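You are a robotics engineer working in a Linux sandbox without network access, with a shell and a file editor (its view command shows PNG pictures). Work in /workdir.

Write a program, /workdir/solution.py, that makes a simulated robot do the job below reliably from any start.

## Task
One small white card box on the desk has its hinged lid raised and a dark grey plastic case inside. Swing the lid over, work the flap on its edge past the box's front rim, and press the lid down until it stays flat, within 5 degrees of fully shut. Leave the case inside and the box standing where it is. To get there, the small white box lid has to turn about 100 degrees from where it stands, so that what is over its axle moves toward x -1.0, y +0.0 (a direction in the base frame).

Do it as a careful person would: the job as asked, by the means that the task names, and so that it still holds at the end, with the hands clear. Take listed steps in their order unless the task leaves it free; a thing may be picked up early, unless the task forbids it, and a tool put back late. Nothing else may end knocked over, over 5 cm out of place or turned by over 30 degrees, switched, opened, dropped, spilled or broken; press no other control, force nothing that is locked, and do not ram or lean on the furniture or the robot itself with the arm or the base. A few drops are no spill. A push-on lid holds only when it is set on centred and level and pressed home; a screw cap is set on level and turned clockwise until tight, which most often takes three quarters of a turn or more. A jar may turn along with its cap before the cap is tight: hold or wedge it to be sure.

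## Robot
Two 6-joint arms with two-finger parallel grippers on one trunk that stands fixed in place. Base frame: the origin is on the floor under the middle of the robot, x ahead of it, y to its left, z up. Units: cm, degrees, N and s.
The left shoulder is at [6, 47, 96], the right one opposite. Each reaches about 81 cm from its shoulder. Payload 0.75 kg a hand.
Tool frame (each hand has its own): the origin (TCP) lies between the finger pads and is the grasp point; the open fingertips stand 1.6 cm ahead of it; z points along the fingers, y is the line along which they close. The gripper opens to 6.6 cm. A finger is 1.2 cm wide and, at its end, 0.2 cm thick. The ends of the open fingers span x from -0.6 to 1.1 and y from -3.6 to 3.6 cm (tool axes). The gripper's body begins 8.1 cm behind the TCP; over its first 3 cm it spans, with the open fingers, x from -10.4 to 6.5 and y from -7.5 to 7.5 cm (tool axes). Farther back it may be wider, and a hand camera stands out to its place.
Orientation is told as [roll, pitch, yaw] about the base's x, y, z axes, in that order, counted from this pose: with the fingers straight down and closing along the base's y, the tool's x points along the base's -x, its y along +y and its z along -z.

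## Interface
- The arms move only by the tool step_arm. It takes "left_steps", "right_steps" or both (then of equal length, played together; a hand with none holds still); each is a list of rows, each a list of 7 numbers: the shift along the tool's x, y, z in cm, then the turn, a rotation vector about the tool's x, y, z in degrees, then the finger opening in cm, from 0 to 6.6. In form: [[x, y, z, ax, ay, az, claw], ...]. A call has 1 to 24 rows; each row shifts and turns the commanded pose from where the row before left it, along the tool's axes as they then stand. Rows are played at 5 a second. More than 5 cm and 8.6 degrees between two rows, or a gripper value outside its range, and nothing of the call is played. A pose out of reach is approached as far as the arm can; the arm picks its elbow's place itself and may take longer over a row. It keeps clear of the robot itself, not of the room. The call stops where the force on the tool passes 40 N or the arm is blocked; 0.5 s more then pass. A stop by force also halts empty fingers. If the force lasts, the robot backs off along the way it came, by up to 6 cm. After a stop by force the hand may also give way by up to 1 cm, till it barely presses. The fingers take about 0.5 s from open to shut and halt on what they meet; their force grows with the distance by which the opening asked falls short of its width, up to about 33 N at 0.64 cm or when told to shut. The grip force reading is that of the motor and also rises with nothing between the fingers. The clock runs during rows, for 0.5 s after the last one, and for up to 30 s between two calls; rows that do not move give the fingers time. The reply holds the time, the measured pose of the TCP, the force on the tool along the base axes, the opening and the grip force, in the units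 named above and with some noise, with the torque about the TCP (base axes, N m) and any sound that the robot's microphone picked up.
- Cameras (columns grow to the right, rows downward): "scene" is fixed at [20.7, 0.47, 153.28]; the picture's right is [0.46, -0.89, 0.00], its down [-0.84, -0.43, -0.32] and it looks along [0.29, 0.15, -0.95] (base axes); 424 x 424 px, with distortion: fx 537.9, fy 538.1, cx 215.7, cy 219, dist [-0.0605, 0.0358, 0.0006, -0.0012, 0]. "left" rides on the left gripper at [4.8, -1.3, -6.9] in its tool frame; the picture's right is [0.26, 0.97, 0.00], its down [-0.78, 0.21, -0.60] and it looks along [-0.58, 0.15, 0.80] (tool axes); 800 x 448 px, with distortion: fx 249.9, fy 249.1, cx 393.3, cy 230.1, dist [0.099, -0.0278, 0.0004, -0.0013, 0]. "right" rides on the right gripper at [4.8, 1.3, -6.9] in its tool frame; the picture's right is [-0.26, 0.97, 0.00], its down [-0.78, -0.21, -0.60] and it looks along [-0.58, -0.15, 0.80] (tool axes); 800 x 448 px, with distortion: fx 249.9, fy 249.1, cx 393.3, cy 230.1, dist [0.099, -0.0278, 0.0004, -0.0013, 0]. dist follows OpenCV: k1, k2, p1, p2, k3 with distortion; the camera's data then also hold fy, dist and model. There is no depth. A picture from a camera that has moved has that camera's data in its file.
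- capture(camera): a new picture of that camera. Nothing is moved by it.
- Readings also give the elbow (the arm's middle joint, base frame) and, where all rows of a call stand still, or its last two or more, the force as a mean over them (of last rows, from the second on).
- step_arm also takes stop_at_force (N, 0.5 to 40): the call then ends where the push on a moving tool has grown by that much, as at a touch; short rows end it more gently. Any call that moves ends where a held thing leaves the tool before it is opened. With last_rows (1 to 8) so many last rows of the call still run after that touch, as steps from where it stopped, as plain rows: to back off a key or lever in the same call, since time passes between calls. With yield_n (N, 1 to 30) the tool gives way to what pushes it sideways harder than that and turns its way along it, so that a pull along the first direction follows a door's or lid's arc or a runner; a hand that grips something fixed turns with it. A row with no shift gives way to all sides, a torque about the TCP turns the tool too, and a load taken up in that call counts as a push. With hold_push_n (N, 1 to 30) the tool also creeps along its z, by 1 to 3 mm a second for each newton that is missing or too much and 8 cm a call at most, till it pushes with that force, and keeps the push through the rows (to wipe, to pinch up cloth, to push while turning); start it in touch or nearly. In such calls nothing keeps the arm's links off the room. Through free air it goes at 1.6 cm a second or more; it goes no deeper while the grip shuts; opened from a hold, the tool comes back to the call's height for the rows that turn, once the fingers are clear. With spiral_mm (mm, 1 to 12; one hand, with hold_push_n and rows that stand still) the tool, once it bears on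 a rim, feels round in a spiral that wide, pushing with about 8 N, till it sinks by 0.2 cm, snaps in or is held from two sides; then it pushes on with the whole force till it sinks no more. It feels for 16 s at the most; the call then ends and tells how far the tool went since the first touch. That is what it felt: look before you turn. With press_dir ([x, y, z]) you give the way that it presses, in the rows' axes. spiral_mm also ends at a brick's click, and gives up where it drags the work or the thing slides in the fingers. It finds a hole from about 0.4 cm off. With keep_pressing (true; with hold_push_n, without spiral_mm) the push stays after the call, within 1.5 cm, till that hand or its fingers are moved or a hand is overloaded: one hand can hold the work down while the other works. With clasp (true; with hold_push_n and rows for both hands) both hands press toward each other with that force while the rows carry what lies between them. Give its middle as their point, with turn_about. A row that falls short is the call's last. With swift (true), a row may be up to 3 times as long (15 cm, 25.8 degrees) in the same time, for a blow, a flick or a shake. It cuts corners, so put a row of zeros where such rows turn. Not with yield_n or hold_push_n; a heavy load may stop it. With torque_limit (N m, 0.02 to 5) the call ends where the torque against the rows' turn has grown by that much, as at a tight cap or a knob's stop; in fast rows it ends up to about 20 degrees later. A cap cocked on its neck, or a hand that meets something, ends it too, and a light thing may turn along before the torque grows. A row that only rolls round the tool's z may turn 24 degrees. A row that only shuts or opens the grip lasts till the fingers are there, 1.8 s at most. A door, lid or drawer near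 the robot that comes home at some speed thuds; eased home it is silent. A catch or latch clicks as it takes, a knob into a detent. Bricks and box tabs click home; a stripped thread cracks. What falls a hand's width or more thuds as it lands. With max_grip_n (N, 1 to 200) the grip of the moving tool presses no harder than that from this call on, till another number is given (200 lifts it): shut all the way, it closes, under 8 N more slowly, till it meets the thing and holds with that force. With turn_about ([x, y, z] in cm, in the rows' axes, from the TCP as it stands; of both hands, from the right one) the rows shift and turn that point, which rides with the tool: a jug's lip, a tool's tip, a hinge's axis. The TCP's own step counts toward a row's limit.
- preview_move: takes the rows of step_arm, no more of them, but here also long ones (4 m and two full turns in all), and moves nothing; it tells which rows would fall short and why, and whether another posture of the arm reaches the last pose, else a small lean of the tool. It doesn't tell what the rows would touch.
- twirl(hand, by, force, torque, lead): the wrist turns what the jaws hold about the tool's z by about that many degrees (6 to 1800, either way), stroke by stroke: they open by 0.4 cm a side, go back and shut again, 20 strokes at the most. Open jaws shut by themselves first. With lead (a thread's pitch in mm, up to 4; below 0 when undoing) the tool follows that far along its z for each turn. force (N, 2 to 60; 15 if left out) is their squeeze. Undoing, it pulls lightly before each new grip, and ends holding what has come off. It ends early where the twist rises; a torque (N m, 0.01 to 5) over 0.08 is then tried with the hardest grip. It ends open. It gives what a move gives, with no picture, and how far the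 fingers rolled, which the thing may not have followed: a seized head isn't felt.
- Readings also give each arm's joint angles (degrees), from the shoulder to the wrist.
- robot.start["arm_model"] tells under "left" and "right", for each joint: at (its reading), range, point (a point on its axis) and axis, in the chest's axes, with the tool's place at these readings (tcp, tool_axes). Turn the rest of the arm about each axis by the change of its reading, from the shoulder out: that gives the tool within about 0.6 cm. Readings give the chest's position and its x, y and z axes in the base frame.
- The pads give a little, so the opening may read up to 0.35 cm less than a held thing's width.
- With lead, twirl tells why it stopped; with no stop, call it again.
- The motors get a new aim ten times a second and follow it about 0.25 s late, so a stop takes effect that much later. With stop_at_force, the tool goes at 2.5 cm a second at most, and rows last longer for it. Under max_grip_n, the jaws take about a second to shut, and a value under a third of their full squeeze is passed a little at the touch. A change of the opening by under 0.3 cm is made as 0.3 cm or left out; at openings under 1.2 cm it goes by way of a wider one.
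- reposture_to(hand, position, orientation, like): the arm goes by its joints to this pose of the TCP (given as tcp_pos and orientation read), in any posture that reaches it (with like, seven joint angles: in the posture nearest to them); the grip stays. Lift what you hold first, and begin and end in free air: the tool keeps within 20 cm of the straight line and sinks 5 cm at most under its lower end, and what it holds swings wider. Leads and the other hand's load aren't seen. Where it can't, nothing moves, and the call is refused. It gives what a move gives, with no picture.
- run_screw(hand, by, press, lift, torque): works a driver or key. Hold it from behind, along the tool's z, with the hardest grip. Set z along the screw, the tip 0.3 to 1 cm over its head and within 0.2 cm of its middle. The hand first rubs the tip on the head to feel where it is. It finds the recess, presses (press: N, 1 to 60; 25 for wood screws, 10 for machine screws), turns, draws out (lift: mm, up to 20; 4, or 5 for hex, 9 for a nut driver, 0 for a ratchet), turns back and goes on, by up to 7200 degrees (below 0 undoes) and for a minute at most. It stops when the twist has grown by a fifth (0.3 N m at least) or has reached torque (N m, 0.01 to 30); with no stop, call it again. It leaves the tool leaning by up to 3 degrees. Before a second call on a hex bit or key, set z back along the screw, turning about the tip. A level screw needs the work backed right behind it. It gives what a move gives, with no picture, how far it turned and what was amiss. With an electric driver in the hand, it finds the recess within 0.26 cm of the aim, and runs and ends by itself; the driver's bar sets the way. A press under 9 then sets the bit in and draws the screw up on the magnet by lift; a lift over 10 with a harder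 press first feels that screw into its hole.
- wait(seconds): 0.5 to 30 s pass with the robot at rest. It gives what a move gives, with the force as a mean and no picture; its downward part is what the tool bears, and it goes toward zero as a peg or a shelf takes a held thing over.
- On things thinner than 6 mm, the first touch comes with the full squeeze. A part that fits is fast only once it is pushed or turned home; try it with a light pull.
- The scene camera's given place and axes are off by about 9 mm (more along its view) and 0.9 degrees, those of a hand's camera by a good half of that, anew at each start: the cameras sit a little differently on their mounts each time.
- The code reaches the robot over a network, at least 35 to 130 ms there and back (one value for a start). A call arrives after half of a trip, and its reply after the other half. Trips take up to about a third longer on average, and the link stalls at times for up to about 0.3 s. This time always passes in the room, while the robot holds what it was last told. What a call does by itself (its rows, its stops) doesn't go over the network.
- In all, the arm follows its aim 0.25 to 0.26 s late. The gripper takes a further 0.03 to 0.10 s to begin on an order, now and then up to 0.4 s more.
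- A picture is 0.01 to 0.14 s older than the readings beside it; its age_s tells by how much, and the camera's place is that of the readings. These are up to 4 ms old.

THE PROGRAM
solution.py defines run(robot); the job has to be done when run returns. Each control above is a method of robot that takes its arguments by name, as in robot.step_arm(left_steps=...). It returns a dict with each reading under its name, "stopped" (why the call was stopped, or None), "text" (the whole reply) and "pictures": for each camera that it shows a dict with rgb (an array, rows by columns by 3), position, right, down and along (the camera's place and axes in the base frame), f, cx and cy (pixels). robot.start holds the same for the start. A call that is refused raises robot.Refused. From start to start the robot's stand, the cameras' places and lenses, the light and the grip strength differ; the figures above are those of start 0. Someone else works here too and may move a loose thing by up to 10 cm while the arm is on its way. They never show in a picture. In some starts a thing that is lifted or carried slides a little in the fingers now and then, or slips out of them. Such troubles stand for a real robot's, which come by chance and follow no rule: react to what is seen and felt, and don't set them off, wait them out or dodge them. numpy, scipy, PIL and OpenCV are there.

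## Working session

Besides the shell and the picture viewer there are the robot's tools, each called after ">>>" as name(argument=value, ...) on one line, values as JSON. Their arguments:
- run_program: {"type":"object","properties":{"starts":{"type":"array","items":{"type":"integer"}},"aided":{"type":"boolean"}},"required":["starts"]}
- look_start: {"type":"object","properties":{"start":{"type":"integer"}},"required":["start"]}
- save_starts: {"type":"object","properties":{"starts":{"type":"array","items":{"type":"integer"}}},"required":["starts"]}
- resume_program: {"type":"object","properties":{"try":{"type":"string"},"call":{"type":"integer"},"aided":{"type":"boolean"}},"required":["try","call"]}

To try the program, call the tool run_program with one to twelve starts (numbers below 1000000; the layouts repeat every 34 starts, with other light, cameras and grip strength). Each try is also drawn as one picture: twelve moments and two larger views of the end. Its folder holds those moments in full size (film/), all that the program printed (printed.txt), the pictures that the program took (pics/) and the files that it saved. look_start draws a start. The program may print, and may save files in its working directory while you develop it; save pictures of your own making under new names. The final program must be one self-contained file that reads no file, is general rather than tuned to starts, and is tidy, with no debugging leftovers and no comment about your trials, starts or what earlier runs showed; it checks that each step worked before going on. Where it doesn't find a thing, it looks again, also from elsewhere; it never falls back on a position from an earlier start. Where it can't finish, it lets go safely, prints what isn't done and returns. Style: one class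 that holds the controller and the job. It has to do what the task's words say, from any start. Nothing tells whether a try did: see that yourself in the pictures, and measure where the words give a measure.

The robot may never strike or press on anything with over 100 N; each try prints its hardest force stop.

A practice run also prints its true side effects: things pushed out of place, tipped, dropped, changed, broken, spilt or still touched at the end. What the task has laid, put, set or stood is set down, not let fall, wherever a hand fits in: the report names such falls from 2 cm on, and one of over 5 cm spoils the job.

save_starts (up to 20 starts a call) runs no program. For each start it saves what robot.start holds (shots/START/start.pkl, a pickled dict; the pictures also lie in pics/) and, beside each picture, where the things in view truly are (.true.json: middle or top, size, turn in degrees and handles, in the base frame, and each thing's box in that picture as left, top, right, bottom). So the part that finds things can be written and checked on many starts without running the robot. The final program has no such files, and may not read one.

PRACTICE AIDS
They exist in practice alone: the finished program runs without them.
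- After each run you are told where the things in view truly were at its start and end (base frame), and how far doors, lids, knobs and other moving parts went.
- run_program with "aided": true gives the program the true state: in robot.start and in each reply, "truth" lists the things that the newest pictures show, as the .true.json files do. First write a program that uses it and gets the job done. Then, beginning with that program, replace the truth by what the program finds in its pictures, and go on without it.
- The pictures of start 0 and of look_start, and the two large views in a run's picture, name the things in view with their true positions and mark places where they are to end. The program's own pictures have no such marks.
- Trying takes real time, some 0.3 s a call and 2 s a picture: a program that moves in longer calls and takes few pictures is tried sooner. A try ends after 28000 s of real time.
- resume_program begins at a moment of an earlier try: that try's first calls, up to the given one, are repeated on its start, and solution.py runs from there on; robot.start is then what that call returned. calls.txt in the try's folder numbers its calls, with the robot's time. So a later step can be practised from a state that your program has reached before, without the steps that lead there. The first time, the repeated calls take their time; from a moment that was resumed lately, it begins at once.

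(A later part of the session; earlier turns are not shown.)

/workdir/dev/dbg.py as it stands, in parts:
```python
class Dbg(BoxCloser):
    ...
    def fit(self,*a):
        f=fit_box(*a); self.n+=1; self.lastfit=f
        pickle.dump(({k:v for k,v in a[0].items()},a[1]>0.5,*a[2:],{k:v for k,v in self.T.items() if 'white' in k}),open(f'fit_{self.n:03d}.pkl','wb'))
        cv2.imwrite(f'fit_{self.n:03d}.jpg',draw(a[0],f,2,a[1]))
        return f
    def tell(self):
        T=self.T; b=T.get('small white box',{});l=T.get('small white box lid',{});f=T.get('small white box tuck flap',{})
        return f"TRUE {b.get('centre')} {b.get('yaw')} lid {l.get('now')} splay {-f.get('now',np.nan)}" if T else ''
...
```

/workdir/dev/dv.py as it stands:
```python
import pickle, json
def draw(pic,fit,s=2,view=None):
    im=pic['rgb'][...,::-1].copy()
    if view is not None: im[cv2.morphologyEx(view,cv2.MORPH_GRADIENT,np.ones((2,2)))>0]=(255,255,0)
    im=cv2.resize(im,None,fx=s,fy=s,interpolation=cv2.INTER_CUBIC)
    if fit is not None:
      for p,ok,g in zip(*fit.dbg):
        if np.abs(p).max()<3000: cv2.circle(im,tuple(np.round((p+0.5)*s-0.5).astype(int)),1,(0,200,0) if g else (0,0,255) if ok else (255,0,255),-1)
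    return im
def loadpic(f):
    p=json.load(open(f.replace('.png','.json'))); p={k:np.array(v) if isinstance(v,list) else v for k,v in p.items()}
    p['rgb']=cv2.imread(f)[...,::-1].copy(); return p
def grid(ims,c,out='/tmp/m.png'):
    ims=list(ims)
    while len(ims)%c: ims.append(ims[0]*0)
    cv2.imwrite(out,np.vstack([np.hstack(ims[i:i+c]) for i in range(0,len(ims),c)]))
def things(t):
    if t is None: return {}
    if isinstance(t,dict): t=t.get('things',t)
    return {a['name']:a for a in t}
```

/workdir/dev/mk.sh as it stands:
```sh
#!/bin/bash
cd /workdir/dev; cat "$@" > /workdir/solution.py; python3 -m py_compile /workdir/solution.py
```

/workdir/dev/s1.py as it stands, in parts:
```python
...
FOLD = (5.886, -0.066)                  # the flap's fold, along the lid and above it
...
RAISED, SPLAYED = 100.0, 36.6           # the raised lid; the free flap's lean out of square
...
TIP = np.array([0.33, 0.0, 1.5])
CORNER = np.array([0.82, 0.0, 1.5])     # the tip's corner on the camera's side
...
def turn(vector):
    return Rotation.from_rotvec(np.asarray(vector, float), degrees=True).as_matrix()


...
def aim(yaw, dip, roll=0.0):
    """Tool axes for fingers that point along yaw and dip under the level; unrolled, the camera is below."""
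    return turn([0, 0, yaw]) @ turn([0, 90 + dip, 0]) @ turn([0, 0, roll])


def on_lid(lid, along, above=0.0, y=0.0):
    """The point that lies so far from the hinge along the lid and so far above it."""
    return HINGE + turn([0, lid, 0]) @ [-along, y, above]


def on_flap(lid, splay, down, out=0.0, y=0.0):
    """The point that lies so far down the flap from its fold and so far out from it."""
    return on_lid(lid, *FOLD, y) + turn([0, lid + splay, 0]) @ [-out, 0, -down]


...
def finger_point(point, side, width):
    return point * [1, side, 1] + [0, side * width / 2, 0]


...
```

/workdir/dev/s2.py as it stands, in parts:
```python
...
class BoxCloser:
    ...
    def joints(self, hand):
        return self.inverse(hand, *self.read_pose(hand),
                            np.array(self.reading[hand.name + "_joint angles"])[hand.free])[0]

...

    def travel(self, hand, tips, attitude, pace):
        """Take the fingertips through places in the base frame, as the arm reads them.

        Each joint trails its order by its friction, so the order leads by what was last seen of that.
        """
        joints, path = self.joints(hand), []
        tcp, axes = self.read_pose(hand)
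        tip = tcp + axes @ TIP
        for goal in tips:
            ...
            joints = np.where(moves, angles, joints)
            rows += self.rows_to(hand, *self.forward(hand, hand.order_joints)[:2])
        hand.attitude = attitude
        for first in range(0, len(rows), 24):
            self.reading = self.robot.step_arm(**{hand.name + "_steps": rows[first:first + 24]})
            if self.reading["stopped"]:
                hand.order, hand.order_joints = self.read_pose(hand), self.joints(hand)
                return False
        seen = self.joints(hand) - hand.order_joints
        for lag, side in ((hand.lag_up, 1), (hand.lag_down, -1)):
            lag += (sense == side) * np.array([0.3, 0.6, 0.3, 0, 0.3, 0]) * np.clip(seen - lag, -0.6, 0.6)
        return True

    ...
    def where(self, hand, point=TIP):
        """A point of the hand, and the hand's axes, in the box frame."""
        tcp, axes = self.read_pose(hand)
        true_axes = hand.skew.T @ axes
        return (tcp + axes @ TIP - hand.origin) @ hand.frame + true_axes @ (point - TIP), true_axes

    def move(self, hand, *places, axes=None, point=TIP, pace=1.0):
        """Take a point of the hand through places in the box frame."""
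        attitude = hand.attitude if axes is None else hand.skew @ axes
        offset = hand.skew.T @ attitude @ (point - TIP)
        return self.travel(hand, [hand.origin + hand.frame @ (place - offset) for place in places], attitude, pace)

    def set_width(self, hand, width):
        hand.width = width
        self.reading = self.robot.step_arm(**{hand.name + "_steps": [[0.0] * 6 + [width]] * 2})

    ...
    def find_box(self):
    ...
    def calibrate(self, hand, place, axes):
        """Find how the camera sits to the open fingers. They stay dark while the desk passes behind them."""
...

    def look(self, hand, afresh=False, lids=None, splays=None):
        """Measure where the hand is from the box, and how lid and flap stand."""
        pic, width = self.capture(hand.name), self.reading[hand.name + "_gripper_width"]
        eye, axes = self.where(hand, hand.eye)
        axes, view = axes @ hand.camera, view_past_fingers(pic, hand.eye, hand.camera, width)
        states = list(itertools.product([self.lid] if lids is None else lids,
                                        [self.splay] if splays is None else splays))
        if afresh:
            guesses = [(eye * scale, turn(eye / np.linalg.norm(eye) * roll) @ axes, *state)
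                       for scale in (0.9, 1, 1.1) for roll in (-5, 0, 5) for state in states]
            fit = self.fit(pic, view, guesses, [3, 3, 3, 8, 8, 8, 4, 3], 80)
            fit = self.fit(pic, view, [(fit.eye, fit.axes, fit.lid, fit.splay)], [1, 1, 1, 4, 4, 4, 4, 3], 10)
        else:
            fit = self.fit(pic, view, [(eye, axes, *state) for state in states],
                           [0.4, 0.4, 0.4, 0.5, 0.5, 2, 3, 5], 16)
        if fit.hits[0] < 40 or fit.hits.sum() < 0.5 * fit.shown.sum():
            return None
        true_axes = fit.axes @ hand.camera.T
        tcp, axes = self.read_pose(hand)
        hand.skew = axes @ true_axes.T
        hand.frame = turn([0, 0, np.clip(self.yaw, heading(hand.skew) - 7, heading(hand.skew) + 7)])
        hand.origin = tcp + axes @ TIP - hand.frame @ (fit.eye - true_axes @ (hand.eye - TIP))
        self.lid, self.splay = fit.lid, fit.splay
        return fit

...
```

```bash
cd /workdir && ls runs | tail -5 && ls runs/013*/ && cat runs/013*/printed.txt | cut -c1-230 | head -120
```

```text
009_start2
010_start2
011_start0
012_start2
013_start2
calls.txt
film
film.png
fit_001.jpg
fit_001.pkl
fit_002.jpg
fit_002.pkl
fit_003.jpg
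fit_003.pkl
fit_004.jpg
fit_004.pkl
fit_005.jpg
fit_005.pkl
fit_006.jpg
fit_006.pkl
fit_007.jpg
fit_007.pkl
fit_008.jpg
fit_008.pkl
fit_009.jpg
fit_009.pkl
fit_010.jpg
fit_010.pkl
fit_011.jpg
fit_011.pkl
fit_012.jpg
fit_012.pkl
fit_013.jpg
fit_013.pkl
fit_014.jpg
fit_014.pkl
fit_015.jpg
fit_015.pkl
fit_016.jpg
fit_016.pkl
fit_017.jpg
fit_017.pkl
fit_018.jpg
fit_018.pkl
fit_019.jpg
fit_019.pkl
fit_020.jpg
fit_020.pkl
fit_021.jpg
fit_021.pkl
fit_022.jpg
fit_022.pkl
fit_023.jpg
fit_023.pkl
fit_024.jpg
fit_024.pkl
fit_025.jpg
fit_025.pkl
fit_026.jpg
fit_026.pkl
fit_027.jpg
fit_027.pkl
fit_028.jpg
fit_028.pkl
fit_029.jpg
fit_029.pkl
fit_030.jpg
fit_030.pkl
fit_031.jpg
fit_031.pkl
fit_032.jpg
fit_032.pkl
fit_033.jpg
fit_033.pkl
fit_034.jpg
fit_034.pkl
fit_035.jpg
fit_035.pkl
fit_036.jpg
fit_036.pkl
fit_037.jpg
fit_037.pkl
fit_038.jpg
fit_038.pkl
fit_039.jpg
fit_039.pkl
fit_040.jpg
fit_040.pkl
fit_041.jpg
fit_041.pkl
fit_042.jpg
fit_042.pkl
fit_043.jpg
fit_043.pkl
fit_044.jpg
fit_044.pkl
fit_045.jpg
fit_045.pkl
fit_046.jpg
fit_046.pkl
fit_047.jpg
fit_047.pkl
fit_048.jpg
fit_048.pkl
fit_049.jpg
fit_049.pkl
fit_050.jpg
fit_050.pkl
pics
printed.txt
solution.py
[44.6  0.2 72.1] 0.9847056109378918 TRUE [45.4, 1.0, 71.9] -90.0 lid 99.6 splay 36.6
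t=4.8 r -> [-9 -3 12] err [-0.03  0.03  0.01] F [1.2, 3.7, 5.4]  
   fingers [ 8. 18. 18.  8. 20. 19.] [ 4.66  1.27 -6.28]
t=6.5 r -> [-8.  -3.5  7. ] err [-0.02  0.08 -0.05] F [2.5, 2.7, 3.9]  
  look#2 r ok  lid 100.0 splay 35 [174  59  40] [188  59  41] tip [-8.63 -4.66  8.26] d [-0.61 -1.24  1.3 ] skew [ 1.1  0.3 -0.6] TRUE [45.4, 1.0, 71.9] -90.0 lid 99.6 splay 36.6
t=10.4 l -> [-3 16 12] err [-0.05  0.08 -0.05] F [1.3, -1.7, 5.5]  
   fingers [ 8. 16. 18.  4. 20. 20.] [ 4.83 -1.72 -6.79]
t=12.3 l -> [ 0. 10.  7.] err [-0.01  0.06 -0.05] F [-11.8, 6.5, 4.9]  
  look#4 l ok  lid 102.2 splay 37 [100  33  13] [147  61  44] tip [-0.68  9.87  8.16] d [-0.67 -0.2   1.2 ] skew [ 5.7 -0.3 -1.6] TRUE [45.4, 1.0, 71.9] -90.0 lid 99.6 splay 36.6
t=15.5 l -> [5.  8.  6.5] err [-0.1  -0.08 -0.07] F [-15.8, 8.0, 4.2]  
  look#5 l ok  lid 100.0 splay 37 [102  25   0] [147  25   0] tip [4.81 8.36 7.05] d [-0.09  0.44  0.61] skew [ 5.1  0.1 -2.2] TRUE [45.4, 1.0, 71.9] -90.0 lid 99.6 splay 36.6
t=17.7 l -> [6.3 3.  7.7] err [ 0.03  0.06 -0.07] F [-20.8, 13.0, 4.2]  
t=21.9 l -> [-0.96  3.    5.88] err [ 0.08  0.14 -0.32] F [16.7, -10.9, -7.5]  
  look#6 l BAD lid 32.1 splay 35 [29 26 39] [82 29 41] tip [-0.88  2.77  5.88] d [0. 0. 0.] skew [ 5.1  0.1 -2.2] TRUE [45.4, 1.0, 71.9] -90.0 lid 33.6 splay 36.8
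  look#7 r ok  lid 33.9 splay 34 [171  58  23] [179  71  45] tip [-8.7  -4.91  7.92] d [ 0.02 -0.03 -0.  ] skew [ 1.   0.2 -0.6] TRUE [45.4, 1.0, 71.9] -90.0 lid 33.6 splay 36.9
t=24.3 l -> [-1.75  3.    4.44] err [ 0.06 -0.01 -0.03] F [4.2, -0.9, 5.0]  
  look#8 l ok  lid 15.6 splay 41 [42 26 39] [100  26  43] tip [-1.53  2.34  5.15] d [ 0.16 -0.28  0.42] skew [ 4.9  0.1 -1.9] TRUE [45.4, 1.0, 71.9] -90.0 lid 16.7 splay 36.9
t=26.6 l -> [4.4 6.  1.5] err [ 0.   -0.08  0.13] F [-13.4, 9.9, 7.3]  
  look#9 l ok  lid 16.8 splay 43 [103  18   5] [111  60  23] tip [4.36 5.57 1.09] d [-0.05 -0.34 -0.54] skew [ 3.   0.8 -4.9] TRUE [45.4, 1.0, 71.9] -90.0 lid 16.2 splay 36.9
t=28.0 l -> [4.3 3.9 1.4] err [-0.04 -0.05  0.07] F [-16.5, 11.4, 6.5]  
  look#10 l ok  lid 16.3 splay 44 [95 57  2] [100  70  13] tip [4.33 3.62 1.48] d [ 0.07 -0.24  0.01] skew [ 1.8  0.2 -2.3] TRUE [45.4, 1.0, 71.9] -90.0 lid 16.2 splay 36.9
t=29.1 l -> [3.9 3.9 1.4] err [ 0.02  0.06 -0.34] F [18.2, -12.1, -10.9]  
  look#11 l ok  lid 16.3 splay 47 [94 55  2] [98 59 15] tip [4.01 3.76 1.02] d [ 0.09 -0.19 -0.04] skew [ 1.4 -0.2 -0.4] TRUE [45.3, 1.1, 71.9] -89.0 lid 16.2 splay 36.9
  look#12 r ok  lid 16.2 splay 42 [156  52  39] [160  58  44] tip [-8.71 -4.78  7.83] d [-0.    0.2  -0.01] skew [ 1.  -0.   0.6] TRUE [45.3, 1.1, 71.9] -89.0 lid 16.2 splay 36.9
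t=33.0 r -> [-5.5  0.5  5.5] err [ 0.1  -0.06  0.05] F [-5.0, -11.7, 6.7]  
  look#13 r ok  lid 16.3 splay 41 [72 30 36] [74 31 36] tip [-4.61  1.3   6.61] d [ 0.04 -0.03 -0.  ] skew [0.9 0.1 0.8] TRUE [45.3, 1.1, 71.9] -89.0 lid 16.1 splay 36.9
t=34.6 r -> [-4.01  3.1   4.25] err [ 0.01 -0.11 -0.07] F [-7.4, -18.0, 6.6]  
  look#14 r ok  lid 16.3 splay 39 [55 31 26] [55 31 26] tip [-3.22  3.95  5.15] d [ 0.04  0.07 -0.1 ] skew [1.  0.1 0.7] TRUE [45.3, 1.1, 71.9] -89.0 lid 16.1 splay 36.9
  look#15 l ok  lid 16.2 splay 44 [92 31  1] [96 60 14] tip [3.99 3.7  1.1 ] d [ 0.02 -0.07 -0.03] skew [ 1.3 -0.4  0.1] TRUE [45.3, 1.1, 71.9] -89.0 lid 16.1 splay 36.9
t=36.1 r -> [-3.13  3.1   4.1 ] err [-0.02  0.07 -0.01] F [-8.2, -16.2, 5.5]  
  look#16 r BAD lid 16.3 splay 41 [30 29 20] [30 31 20] tip [-2.39  4.06  5.14] d [0. 0. 0.] skew [1.  0.1 0.7] TRUE [45.3, 1.1, 71.9] -89.0 lid 16.1 splay 36.9
t=37.4 r -> [-2.98  3.1   3.89] err [0.   0.09 0.02] F [-8.9, -16.3, 8.0]  
  look#17 r BAD lid 16.0 splay 30 [30 28 20] [30 31 20] tip [-2.22  4.08  4.97] d [0. 0. 0.] skew [1.  0.1 0.7] TRUE [45.3, 1.1, 71.9] -89.0 lid 15.8 splay 32.0
    P [-2.98  3.19  3.91]
  look#18 l ok  lid 15.8 splay 48 [91 55  2] [96 62 13] tip [3.98 3.67 1.15] d [-0.   -0.02 -0.01] skew [ 1.2 -0.5  0.1] TRUE [45.3, 1.1, 71.9] -89.0 lid 15.8 splay 32.0
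t=38.7 r -> [-2.88  3.1   3.79] err [-0.03 -0.    0.02] F [-2.3, 0.5, 4.2]  
  look#19 r BAD lid 14.9 splay 23 [29 31 19] [29 31 20] tip [-2.15  3.99  4.87] d [0. 0. 0.] skew [1.  0.1 0.7] TRUE [45.4, 1.1, 71.9] -89.0 lid 14.8 splay 27.1
    P [-2.9   3.1   3.81]
  look#20 l ok  lid 14.7 splay 52 [89 57  1] [94 63 12] tip [3.95 3.67 1.18] d [-0.05  0.01 -0.  ] skew [ 1.2 -0.6  0.1] TRUE [45.4, 1.1, 71.9] -89.0 lid 14.7 splay 27.1
t=40.0 r -> [-2.75  3.1   3.72] err [-0.04  0.01 -0.05] F [-7.0, -12.0, 7.0]  
  look#21 r BAD lid 13.7 splay 13 [28 31 20] [28 32 20] tip [-2.04  4.01  4.73] d [0. 0. 0.] skew [1.  0.1 0.7] TRUE [45.4, 1.1, 72.0] -89.0 lid 13.6 splay 14.5
    P [-2.79  3.11  3.67]
  look#22 l ok  lid 13.6 splay 57 [84 61  1] [92 65 10] tip [3.94 3.64 1.19] d [-0.02 -0.02 -0.02] skew [ 1.1 -0.7  0.2] TRUE [45.4, 1.1, 72.0] -89.0 lid 13.6 splay 14.2
t=41.3 r -> [-2.66  3.1   3.69] err [-0.01  0.    0.01] F [-6.5, -10.8, 5.4]  
  look#23 r ok  lid 13.6 splay 8 [46 29 21] [49 32 21] tip [-2.01  3.98  4.83] d [-0.09 -0.02  0.07] skew [ 1.1 -0.3  0.5] TRUE [45.4, 1.1, 72.0] -89.0 lid 13.1 splay 10.2
    P [-2.77  3.08  3.77]
  look#24 l ok  lid 13.1 splay 9 [86 58  2] [91 61 17] tip [3.93 3.65 1.22] d [0.   0.03 0.  ] skew [ 1.2 -0.7  0.4] TRUE [45.4, 1.1, 72.0] -89.0 lid 13.1 splay 10.3
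t=42.7 r -> [-2.68  3.1   3.57] err [-0.1  -0.07 -0.06] F [-9.2, -15.9, 8.1]  
  look#25 r BAD lid 11.2 splay 8 [28 31  1] [28 32  1] tip [-2.03  3.93  4.56] d [0. 0. 0.] skew [ 1.1 -0.3  0.5] TRUE [45.5, 1.0, 72.0] -88.0 lid 10.6 splay 10.2
    P [-2.78  3.03  3.51]
  look#26 l BAD lid 15.0 splay 9 [71  3  3] [94 58 17] tip [3.96 3.65 1.25] d [0. 0. 0.] skew [ 1.2 -0.7  0.4] TRUE [45.5, 1.0, 72.0] -88.0 lid 10.6 splay 10.4
t=44.2 r -> [-2.72  3.1   3.26] err [-0.06 -0.11 -0.1 ] F [-7.8, -17.1, 8.4]  
  look#27 r BAD lid 10.1 splay 3 [27 32 21] [27 32 21] tip [-2.02  3.89  4.22] d [0. 0. 0.] skew [ 1.1 -0.3  0.5] TRUE [45.6, 1.0, 72.0] -88.0 lid 9.6 splay 5.8
    P [-2.78  2.99  3.17]
  look#28 l ok  lid 9.6 splay 4 [66 58  3] [71 61  3] tip [3.88 3.64 1.28] d [-0.11 -0.03 -0.01] skew [ 1.  -0.6  1.3] TRUE [45.6, 1.0, 72.0] -88.0 lid 9.6 splay 5.5
t=45.5 r -> [-2.74  3.1   3.06] err [ 0.02 -0.06 -0.01] F [-6.5, -12.4, 8.1]  
  look#29 r ok  lid 10.1 splay -3 [40 31 21] [46 32 21] tip [-2.03  4.1   3.99] d [-0.08  0.17 -0.11] skew [ 1.  -0.   1.4] TRUE [45.6, 1.0, 72.0] -88.0 lid 9.8 splay -3.0
    P [-2.8   3.22  2.94]
  look#30 l ok  lid 9.7 splay -5 [65 59  2] [72 61  3] tip [3.87 3.61 1.3 ] d [-0.02 -0.02 -0.  ] skew [ 1.  -0.7  1.4] TRUE [45.6, 1.0, 71.9] -88.0 lid 9.8 splay -2.5
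t=46.8 r -> [-2.75  3.1   2.91] err [-0.11 -0.02 -0.26] F [5.5, 18.2, -8.2]  
  look#31 r BAD lid 9.9 splay -2 [28 32 23] [30 33 23] tip [-2.09  3.97  3.7 ] d [0. 0. 0.] skew [ 1.  -0.   1.4] TRUE [45.6, 1.0, 71.9] -88.0 lid 9.7 splay -0.7
    P [-2.86  3.08  2.65]
  look#32 l ok  lid 9.7 splay -3 [68 55  2] [72 61  3] tip [3.86 3.59 1.32] d [-0.01 -0.01 -0.01] skew [ 0.9 -0.8  1.5] TRUE [45.6, 1.0, 71.9] -88.0 lid 9.7 splay -0.7
t=48.1 r -> [-2.75  3.1   2.8 ] err [-0.1  -0.03 -0.16] F [6.6, 15.4, -8.5]  
  look#33 r BAD lid 9.7 splay -2 [29 32 23] [30 33 23] tip [-2.08  3.96  3.7 ] d [0. 0. 0.] skew [ 1.  -0.   1.4] TRUE [45.6, 1.0, 71.9] -88.0 lid 9.8 splay -0.7
    P [-2.85  3.07  2.65]
  look#34 l ok  lid 9.7 splay -3 [66 57  3] [72 61  3] tip [3.86 3.58 1.35] d [-0.    0.   -0.01] skew [ 0.9 -0.8  1.7] TRUE [45.6, 1.0, 71.9] -88.0 lid 9.8 splay -0.7
t=50.0 r -> [-3.65  3.07  2.65] err [-0.05 -0.1  -0.45] F [9.4, 17.6, -12.4]  
  look#35 r BAD lid 9.7 splay 37 [28 30  5] [30 31  5] tip [-2.93  3.87  3.24] d [0. 0. 0.] skew [ 1.  -0.   1.4] TRUE [45.6, 1.0, 71.9] -88.0 lid 9.3 splay 36.7
  look#36 l ok  lid 9.3 splay -3 [68 42  0] [72 63  3] tip [3.85 3.58 1.39] d [-0.01  0.02  0.  ] skew [ 0.9 -0.8  1.4] TRUE [45.6, 1.0, 71.9] -88.0 lid 9.3 splay 36.7
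t=51.9 r -> [-4.5  0.   5. ] err [-0.07  0.05 -0.08] F [7.6, 16.9, -10.4]  
  look#37 r BAD lid 9.6 splay 37 [34 31  5] [34 31  6] tip [-3.8   0.94  5.97] d [0. 0. 0.] skew [ 1.  -0.   1.4] TRUE [45.6, 1.0, 71.9] -88.0 lid 9.3 splay 36.7
t=53.2 r -> [-2.3  0.   4.5] err [ 0.02 -0.01  0.06] F [-9.2, -14.3, 6.4]  
  look#38 r BAD lid 9.9 splay -2 [30 17  0] [30 33 23] tip [-1.52  0.88  5.62] d [0. 0. 0.] skew [ 1.  -0.   1.4] TRUE [45.6, 1.0, 71.9] -88.0 lid 9.3 splay 36.7
t=55.3 r -> [-2.3  0.   3.2] err [0.04 0.03 0.04] F [-8.2, -14.0, 8.8]  
  look#39 l ok  lid 3.8 splay -3 [60 50  0] [64 61  1] tip [3.87 3.58 1.52] d [0.   0.04 0.03] skew [ 1.  -0.7  1. ] TRUE [45.6, 1.0, 71.9] -88.0 lid 3.7 splay 39.6
  look#40 r BAD lid 4.5 splay -3 [26  3  0] [33 35  0] tip [-1.49  0.91  4.3 ] d [0. 0. 0.] skew [ 1.  -0.   1.4] TRUE [45.6, 1.0, 71.9] -88.0 lid 3.7 splay 39.6
t=56.6 r -> [-2.3  0.   2.9] err [0.01 0.16 0.25] F [-7.1, -11.6, 8.6]  
  look#41 l ok  lid 3.5 splay -3 [61 52  0] [63 62  0] tip [3.87 3.6  1.56] d [0.01 0.03 0.01] skew [ 1.1 -0.5  0.7] TRUE [45.6, 1.0, 71.9] -88.0 lid 3.5 splay 40.0
  look#42 r BAD lid 3.9 splay -3 [28 32  0] [33 35  0] tip [-1.53  1.04  4.21] d [0. 0. 0.] skew [ 1.  -0.   1.4] TRUE [45.6, 1.0, 71.9] -88.0 lid 3.5 splay 40.0
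t=58.1 r -> [-2.3  0.   2.7] err [0.06 0.21 0.45] F [-4.9, -10.1, 9.8]  
  look#43 l ok  lid 3.5 splay -3 [61 50  0] [63 62  0] tip [3.88 3.61 1.6 ] d [-0.02  0.02  0.01] skew [ 1.2 -0.5  0.5] TRUE [45.6, 1.0, 71.9] -88.0 lid 3.4 splay 40.0
  look#44 r BAD lid 4.0 splay -3 [28 32  0] [33 35  0] tip [-1.48  1.09  4.22] d [0. 0. 0.] skew [ 1.  -0.   1.4] TRUE [45.6, 1.0, 71.9] -88.0 lid 3.4 splay 40.0
t=60.0 r -> [-2.3  0.   2.5] err [0.14 0.33 0.6 ] F [-7.7, -13.5, 12.4]  
  look#45 l ok  lid 3.5 splay -3 [60 51  0] [63 63  0] tip [3.85 3.57 1.64] d [-0.03 -0.02  0.02] skew [ 1.2 -0.4  0.4] TRUE [45.6, 1.1, 71.9] -88.0 lid 3.4 splay 40.0
  look#46 r BAD lid 3.8 splay -3 [29 33  0] [32 35  0] tip [-1.4   1.22  4.17] d [0. 0. 0.] skew [ 1.  -0.   1.4] TRUE [45.6, 1.1, 71.9] -88.0 lid 3.4 splay 40.0
t=61.9 r -> [-2.3  0.   2.3] err [0.15 0.35 0.66] F [1.7, 4.3, 10.5]  
  look#47 l ok  lid 3.5 splay -3 [60 52  0] [63 64  0] tip [3.83 3.53 1.68] d [-0.02 -0.02  0.  ] skew [ 1.1 -0.4  0.5] TRUE [45.6, 1.1, 71.9] -88.0 lid 3.5 splay 40.0
  look#48 r BAD lid 3.9 splay -3 [28 32  0] [32 35  0] tip [-1.4   1.24  4.04] d [0. 0. 0.] skew [ 1.  -0.   1.4] TRUE [45.6, 1.1, 71.9] -88.0 lid 3.5 splay 40.0
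t=64.6 r -> [-6 -2  7] err [-0.07 -0.02  0.12] F [8.9, 15.2, -9.7]  
  look#49 r BAD lid 3.3 splay -3 [18  1  0] [48 34  1] tip [-5.31 -1.13  8.18] d [0. 0. 0.] skew [ 1.  -0.   1.4] TRUE [42.6, -1.7, 73.7] -88.0 lid 43.6 splay 40.0
t=67.7 l -> [-2  8  5] err [ 0.08 -0.07  0.16] F [14.0, -8.7, -9.2]  
  look#50 l BAD lid 4.2 splay -2 [1 1 0] [101  24   1] tip [-1.92  7.93  5.16] d [0. 0. 0.] skew [ 1.1 -0.4  0.5] TRUE [42.6, -1.7, 73.7] -87.0 lid 44.6 splay 40.0
```

View /workdir/start0/pics/000_scene.png

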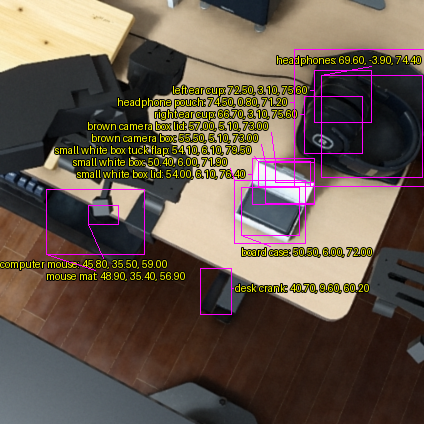

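View /workdir/runs/013_start2/film.png

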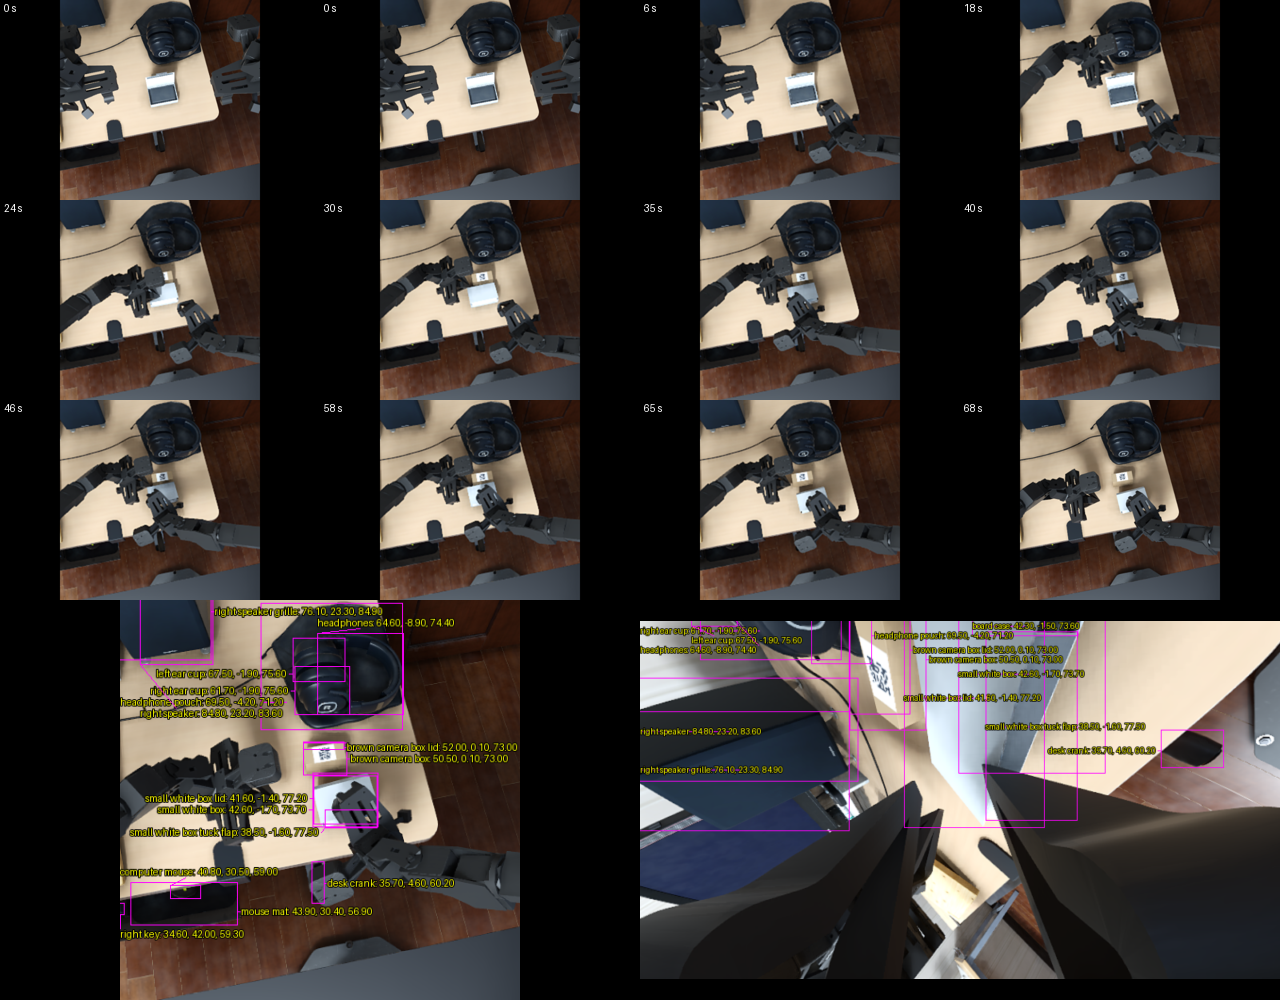

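```bash
cd /workdir && python3 dev/mont.py 2 x0.5 runs/013_start2/fit_014.jpg runs/013_start2/fit_021.jpg runs/013_start2/fit_029.jpg runs/013_start2/fit_030.jpg runs/013_start2/fit_035.jpg runs/013_start2/fit_037.jpg; cat dev/mont.py
```

```text
import sys
from PIL import Image, ImageDraw
def mont(files,cols=2,out='/tmp/m.png',crop=None,scale=1):
    ims=[]
    for f in files:
        im=Image.open(f).convert('RGB')
        if crop: im=im.crop(crop)
        if scale!=1: im=im.resize((int(im.width*scale),int(im.height*scale)),Image.BICUBIC)
        ImageDraw.Draw(im).text((3,3),'/'.join(f.split('/')[-3::2]),fill=(255,255,0))
        ims.append(im)
    w=max(i.width for i in ims);h=max(i.height for i in ims)
    W=Image.new('RGB',(w*cols,h*((len(ims)+cols-1)//cols)))
    for i,im in enumerate(ims): W.paste(im,((i%cols)*w,(i//cols)*h))
    W.save(out)
if __name__=='__main__':
    a=sys.argv[1:]; cols=int(a[0]); crop=None; scale=1
    a=a[1:]
    if ',' in a[0]: crop=tuple(map(int,a[0].split(','))); a=a[1:]
    if a[0].startswith('x'): scale=float(a[0][1:]); a=a[1:]
    mont(a,cols,crop=crop,scale=scale)
```

View /tmp/m.png

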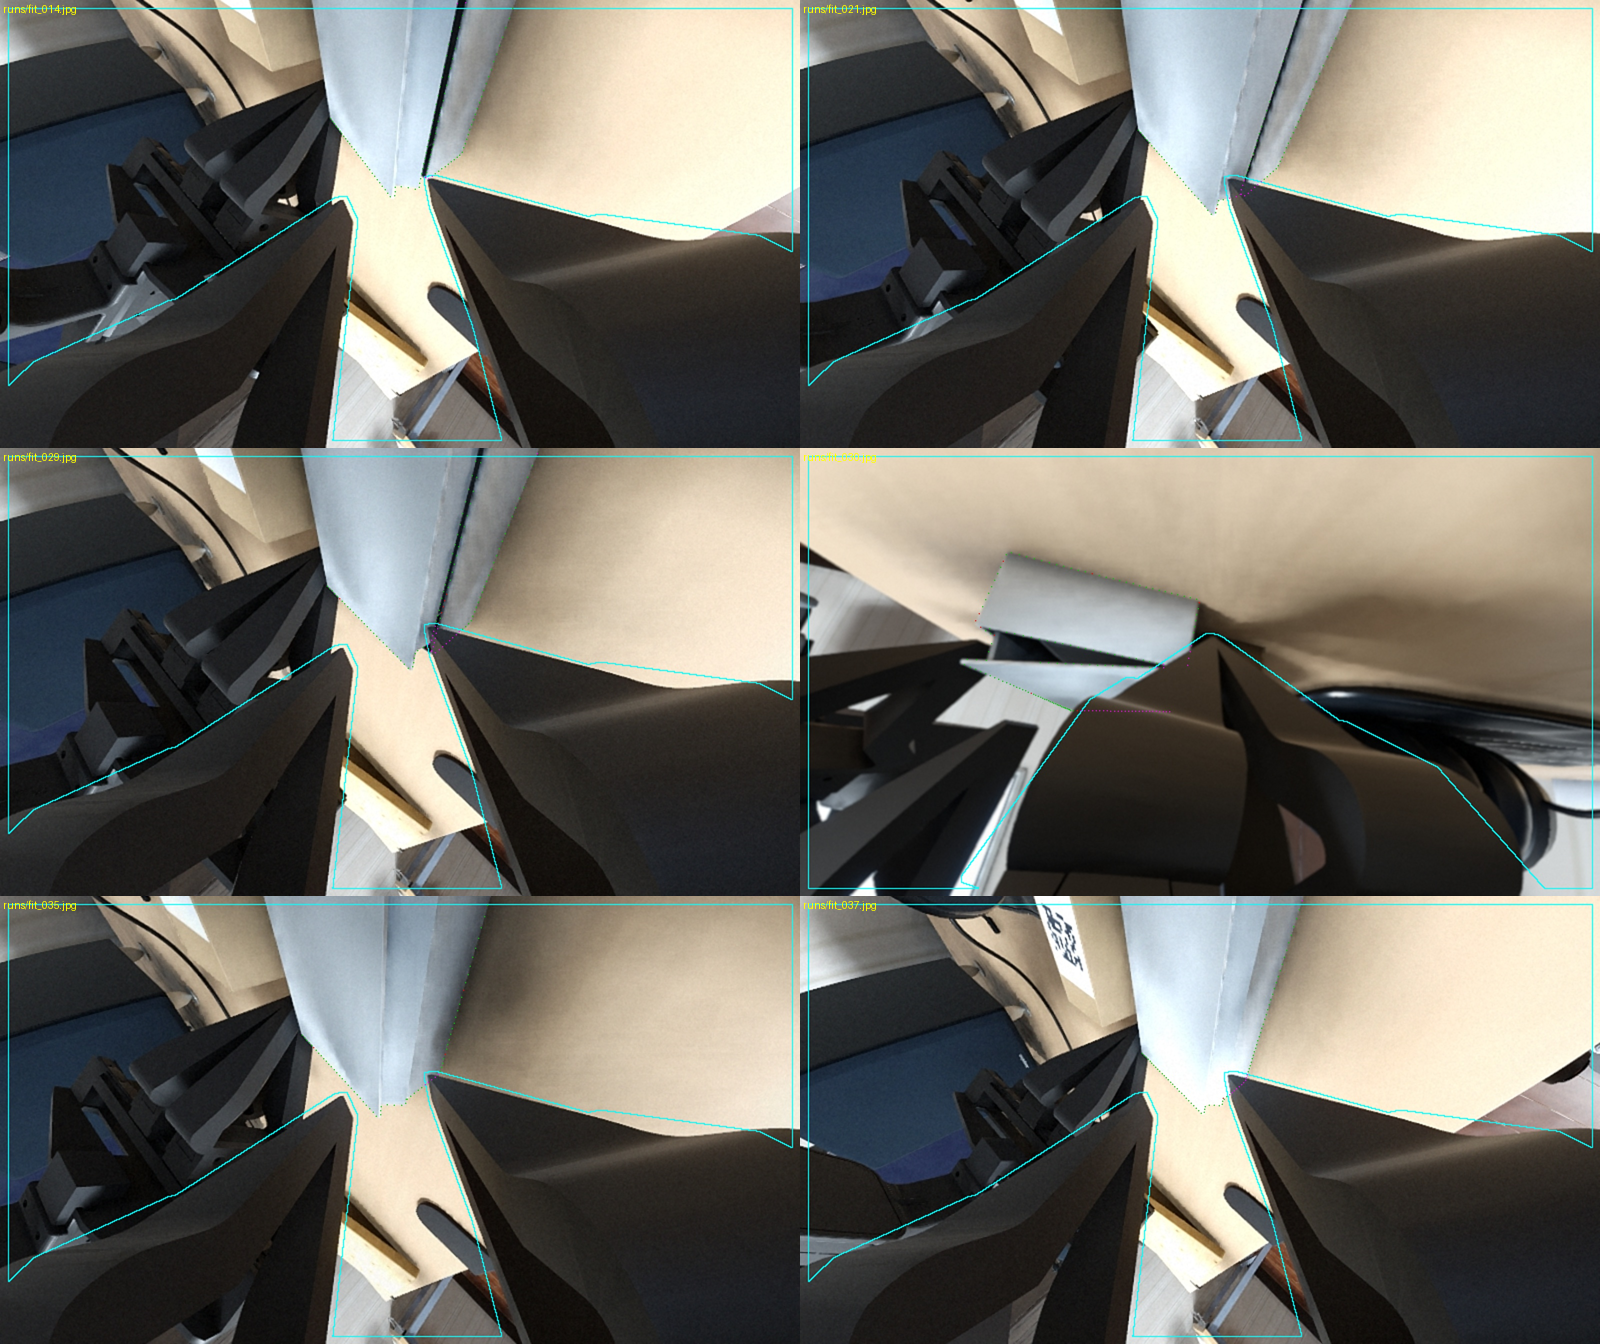

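```bash
cd /workdir/dev && python3 - <<'EOF'
s=open('s2.py').read()
s=s.replace("def travel(self, hand, tips, attitude, pace):","def travel(self, hand, tips, attitude, pace, touching=False):")
s=s.replace("""        seen = self.joints(hand) - hand.order_joints
        for lag, side in ((hand.lag_up, 1), (hand.lag_down, -1)):
            lag += (sense == side) * np.array([0.3, 0.6, 0.3, 0, 0.3, 0]) * np.clip(seen - lag, -0.6, 0.6)
""","""        if not touching:
            seen = self.joints(hand) - hand.order_joints
            for lag, side in ((hand.lag_up, 1), (hand.lag_down, -1)):
                lag += (sense == side) * np.array([0.3, 0.6, 0.3, 0, 0.3, 0]) * np.clip(seen - lag, -0.6, 0.6)
""")
s=s.replace("def move(self, hand, *places, axes=None, point=TIP, pace=1.0):","def move(self, hand, *places, axes=None, point=TIP, pace=1.0, touching=False):")
s=s.replace("""        return self.travel(hand, [hand.origin + hand.frame @ (place - offset) for place in places], attitude, pace)""",
"""        tips = [hand.origin + hand.frame @ (place - offset) for place in places]
        return self.travel(hand, tips, attitude, pace, touching)""")
s=s.replace("def look(self, hand, afresh=False, lids=None, splays=None):","def look(self, hand, afresh=False, lids=None, splays=None, lid_doubt=3.0):")
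s=s.replace("[0.4, 0.4, 0.4, 0.5, 0.5, 2, 3, 5], 16)","[0.4, 0.4, 0.4, 0.5, 0.5, 2, lid_doubt, 5], 16)")
s=s.replace("if fit.hits[0] < 40 or","if fit.hits[0] < 20 or")
s=s.replace("""        self.lid, self.splay = fit.lid, fit.splay
""","""        if fit.hits[1] >= 12:
            self.lid = fit.lid
        if fit.hits[2] >= 12 and hand is self.right:
            self.splay = fit.splay
""")
open('s2.py','w').write(s)
EOF
cat > x2.py <<'EOF'

def run(robot):
    s=Dbg(robot); L,R=s.left,s.right; A=np.array; Y=s.TUCK_Y
    s.find_box(); print(L.origin.round(1),s.yaw,s.tell())
    s.calibrate(R,[-9,-3,12],aim(25,66,-90))
    s.move(R,A([-8,-3.5,7.]),axes=s.TUCKER,pace=2); assert s.look(R,afresh=True)
    s.calibrate(L,[-3,16,12],aim(-80,66))
    s.move(L,A([0,10,7.]),axes=s.BACKER,pace=2); assert s.look(L,afresh=True)
    s.set_width(L,0.)
    s.move(L,A([5,8,6.5]),axes=s.BACKER,pace=2); s.look(L)
    s.move(L,A([6.3,6.5,7.7]),A([6.3,3,7.7]),point=CORNER)
    s.move(L,*[on_lid(a,5.2,0.3,3) for a in range(110,34,-5)],point=CORNER,pace=0.5)
    s.look(R,lids=range(10,50,4)); s.look(L)
    for _ in range(4):
        if s.lid<s.TUCK_LID+1.5: break
        p=s.where(L,CORNER)[0]; a=s.lid-0.85*(s.lid-s.TUCK_LID)
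        s.move(L,p+on_lid(a,5.2)-on_lid(s.lid,5.2),point=CORNER,pace=0.25)
        s.look(R,lids=[a-3,a,a+3])
    s.look(L)
    s.move(L,A([0,4,6.5]),A([4.3,6.5,4]),A([4.4,6,1.5]),pace=1.5); s.look(R,lids=range(10,30,3)); s.look(L)
    s.move(L,A([4.3,3.7,1.6]),pace=.7); s.look(L)
    s.move(L,A([3.9,3.7,1.6]),pace=.3); s.look(L)
    s.look(R)
    s.set_width(R,s.TUCK_WIDTH); P=finger_point(CORNER,1,s.TUCK_WIDTH)
    s.move(R,A([-5.5,0.5,5.5]),axes=s.TUCKER,point=P); s.look(R)
    s.move(R,on_flap(s.lid,SPLAYED,0.75,0.06,Y)+[-1,0,0.3],point=P); s.look(R); s.look(L)
    def both(lids=None,splays=None):
        s.look(L,lids=lids); s.look(R,splays=splays,lid_doubt=0.3); p=s.where(R,P)[0]
        d=(p-on_lid(s.lid,*FOLD,p[1]))@turn([0,s.lid+s.splay,0])
        print('    P',p.round(2),'down %.2f out %.2f'%(-d[2],-d[0]))
        return p
    def go(x,z,**k):
        p=s.where(R,P)[0]; s.move(R,A([x,p[1]+0.3*(x-p[0]),z]),point=P,pace=.1,**k)
    q=on_flap(s.lid,SPLAYED,0.75,0.25,Y-0.3); s.move(R,q,point=P,pace=.3); both()
    for sp in (20,0,-15,-15):
        q=on_flap(s.lid,sp,0.7,0.05); go(q[0],q[2]); both([s.lid-d for d in (0,1.5,3,4.5)],[sp,sp+10,sp+20])
    for z in (3.3,3.0,2.75,2.75):
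        p=s.where(R,P)[0]
        lid=s.lid-np.degrees(max(p[2]-z,0)/5.9)
        q=on_flap(lid,-16,on_lid(lid,*FOLD)[2]-z,0.05); go(q[0],min(z,p[2]),touching=True); both([s.lid-d for d in (0,1.5,3,4.5)],[-16,-8,0])
    s.move(R,s.where(R,P)[0]+[-0.8,0,0.4],point=P,pace=.2); both(None,[0,SPLAYED])
    s.move(R,A([-4.5,0,5]),point=P); both(None,[0,SPLAYED])
    s.move(R,A([-2.3,0,4.5]),point=P); both()
    for z in (3.3,3.1,2.9,2.7,2.5):
        s.move(R,A([-2.3,0,z]),point=P,pace=.2,touching=True); both([0,2,4,6])
    s.move(R,A([-2.6,0,4]),point=P,pace=.3); both([0,2,4,6])
    s.move(R,A([-8,-3.5,7]),pace=1.5); s.look(R,splays=[0,SPLAYED])
    s.move(L,A([4.3,4.2,1.7]),A([4.3,7,3]),A([-2,8,5])); s.look(L)
    s.reading=robot.wait(seconds=3); s.look(L)
EOF
./mk.sh s1.py s2.py dv.py dbg.py x2.py
```

```text
(no output)
```

>>> run_program(starts=[2], aided=true)

```text
start 2: the program ran to its end; ended at 74 s after 97 calls; force stops 0; side effects: none; picture: runs/014_start2/film.png
truly, at the start (base frame, cm): small white box lid middle [49.0, 1.1, 76.4], turned to 99.6 degrees (shut 0.0, open 150.0); small white box tuck flap middle [49.1, 1.1, 79.5], turned to -36.6 degrees (shut -40.0, open 20.0); board case middle [45.5, 1.0, 72.0], turned -90.0 degrees; small white box middle [45.4, 1.0, 71.9], turned -90.0 degrees; brown camera box middle [50.5, 0.1, 73.0], turned -91.0 degrees; brown camera box lid middle [52.0, 0.1, 73.0], turned to -0.0 degrees (shut 0.0, open 150.0); right ear cup middle [61.7, -1.9, 75.6], turned to 0.0 degrees (shut 0.0, open 25.0); right speaker grille middle [76.1, 23.3, 84.9], turned -91.0 degrees; headphones middle [64.6, -8.9, 74.4], turned -90.0 degrees; desk crank middle [35.7, 4.6, 60.2], turned to -0.0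 degrees (shut 0.0, open 14400.0); computer mouse middle [40.8, 30.5, 59.0], turned -77.0 degrees; left ear cup middle [67.5, -1.9, 75.6], turned to -0.0 degrees (shut 0.0, open -25.0)
truly, at the end (base frame, cm): small white box lid middle [45.3, 1.2, 73.3], turned to -0.0 degrees (shut 0.0, open 150.0); small white box middle [45.3, 1.2, 71.9], turned -92.0 degrees; brown camera box middle [50.5, 0.1, 73.0], turned -91.0 degrees; brown camera box lid middle [52.0, 0.1, 73.0], turned to -0.0 degrees (shut 0.0, open 150.0); desk crank middle [35.7, 4.6, 60.2], turned to -0.0 degrees (shut 0.0, open 14400.0); right ear cup middle [61.7, -1.9, 75.6], turned to 0.0 degrees (shut 0.0, open 25.0); left ear cup middle [67.5, -1.9, 75.6], turned to -0.0 degrees (shut 0.0, open -25.0); computer mouse middle [40.8, 30.5, 59.0], turned -77.0 degrees; mouse mat middle [43.9, 30.4, 56.9], turned -90.0 degrees; headphones middle [64.6, -8.9, 74.4], turned -90.0 degrees; headphone pouch middle [69.5, -4.2, 71.2], turned -90.0 degrees; right speaker grille middle [76.1, 23.3, 84.9], turned -91.0 degrees; right key middle [34.6, 42.0, 59.3], slid to -0.0 (shut 0.0, open 0.4); right speaker middle [84.8, 23.2, 83.6], turned -91.0 degrees
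truly, parts that move: small white box lid turns from 0 (shut) to 150 (open) degrees: 99.6 at the start, -0 to 99.6 on the way, -0 at the end; small white box tuck flap turns from -40 (shut) to 20 (open) degrees: -36.6 at the start, -36.9 to 9.6 on the way, -0.2 at the end; brown camera box lid turns from 0 (shut) to 150 (open) degrees: -0 at the start, -0 to -0 on the way, -0 at the end; right ear cup turns from 0 (shut) to 25 (open) degrees: 0 at the start, 0 to 0 on the way, 0 at the end; desk crank turns from 0 (shut) to 14400 (open) degrees: -0 at the start, -0 to -0 on the way, -0 at the end; left ear cup turns from 0 (shut) to -25 (open) degrees: -0 at the start, -0 to -0 on the way, -0 at the end; right key slides from 0 (shut) to 4 (open) mm: -0 at the start, -0 to -0 on the way, -0 at the end; down key slides from 0 (shut) to 4 (open) mm: -0 at the start, -0 to -0 on the way, -0 at the end

t=60.6 r -> [-2.3  0.   2.9] err [-0.05  0.09  0.07] F [2.2, 6.6, 4.3]  ['heard: thud']
  look#48 l ok  lid 0.2 splay -6 [45 39  0] [47 49  0] tip [3.9  3.79 1.7 ] d [0.01 0.04 0.02] skew [ 1.2 -0.5 -3.3] TRUE [45.3, 1.2, 71.9] -92.0 lid -0.0 splay 0.2
  look#49 r ok  lid 0.2 splay -6 [31 28  0] [31 29  0] tip [-1.69  1.    4.  ] d [-0.04 -0.02 -0.03] skew [ 1.   0.3 -2.4] TRUE [45.3, 1.2, 71.9] -92.0 lid -0.0 splay 0.2
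    P [-2.39  0.07  2.94] down -0.29 out -0.40
t=61.9 r -> [-2.3  0.   2.7] err [0.03 0.13 0.25] F [-9.2, -16.9, 9.3]  
  look#50 l ok  lid 0.2 splay -6 [45 38  0] [47 49  0] tip [3.81 3.74 1.73] d [-0.1  -0.04  0.02] skew [ 1.2 -0.4 -3.6] TRUE [45.4, 1.2, 71.9] -92.0 lid -0.0 splay 0.2
  look#51 r ok  lid 0.2 splay -6 [31 24  0] [31 29  0] tip [-1.66  1.03  4.  ] d [-0.09 -0.03 -0.01] skew [ 1.   0.3 -2.6] TRUE [45.4, 1.2, 71.9] -92.0 lid -0.0 splay 0.2
    P [-2.36  0.1   2.93] down -0.28 out -0.43
t=63.4 r -> [-2.3  0.   2.5] err [0.08 0.26 0.42] F [-9.8, -14.6, 10.5]  
  look#52 l ok  lid 0.1 splay -6 [45 37  0] [47 49  0] tip [3.8  3.73 1.76] d [-0.01 -0.02 -0.01] skew [ 1.2 -0.4 -3.7] TRUE [45.4, 1.2, 71.9] -92.0 lid -0.0 splay 0.2
  look#53 r ok  lid 0.2 splay -6 [30 28  0] [30 29  0] tip [-1.53  1.15  4.  ] d [-0.01 -0.04  0.01] skew [ 1.   0.3 -2.6] TRUE [45.4, 1.2, 71.9] -92.0 lid -0.0 splay 0.2
    P [-2.22  0.23  2.93] down -0.27 out -0.56
t=65.1 r -> [-2.6  0.   4. ] err [ 0.1  -0.06 -0.03] F [9.3, 14.1, -11.9]  
  look#54 l ok  lid 0.3 splay -6 [46 49  0] [48 49  0] tip [3.87 3.76 1.79] d [0.06 0.02 0.01] skew [ 1.3 -0.4 -3.5] TRUE [45.3, 1.2, 71.9] -92.0 lid -0.0 splay 0.2
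  look#55 r ok  lid 0.3 splay -6 [31 28  0] [31 29  0] tip [-1.79  0.88  5.06] d [0.01 0.01 0.03] skew [ 1.   0.3 -2.4] TRUE [45.3, 1.2, 71.9] -92.0 lid -0.0 splay 0.2
    P [-2.49 -0.05  4.  ] down -1.35 out -0.41
t=67.2 r -> [-8.  -3.5  7. ] err [0.06 0.   0.3 ] F [7.7, 14.4, -10.7]  
  look#56 r ok  lid -0.0 splay 37 [89 29  2] [90 29  2] tip [-7.74 -3.64  7.19] d [ 0.2  -0.15 -0.11] skew [ 0.9  0.4 -2.4] TRUE [45.3, 1.2, 71.9] -92.0 lid -0.0 splay 0.2
t=70.3 l -> [-2  8  5] err [0.11 0.05 0.07] F [13.7, -7.5, -8.4]  
  look#57 l ok  lid -0.0 splay -6 [89  0  0] [92  0  0] tip [-2.12  7.78  4.96] d [-0.23 -0.27 -0.11] skew [ 1.2 -0.4 -3.7] TRUE [45.3, 1.2, 71.9] -92.0 lid -0.0 splay 0.2
  look#58 l ok  lid -0.0 splay -6 [90  0  0] [92  0  0] tip [-2.18  7.72  5.05] d [0.03 0.   0.01] skew [ 1.  -0.3 -3.7] TRUE [45.3, 1.2, 71.9] -92.0 lid -0.0 splay 0.2
```

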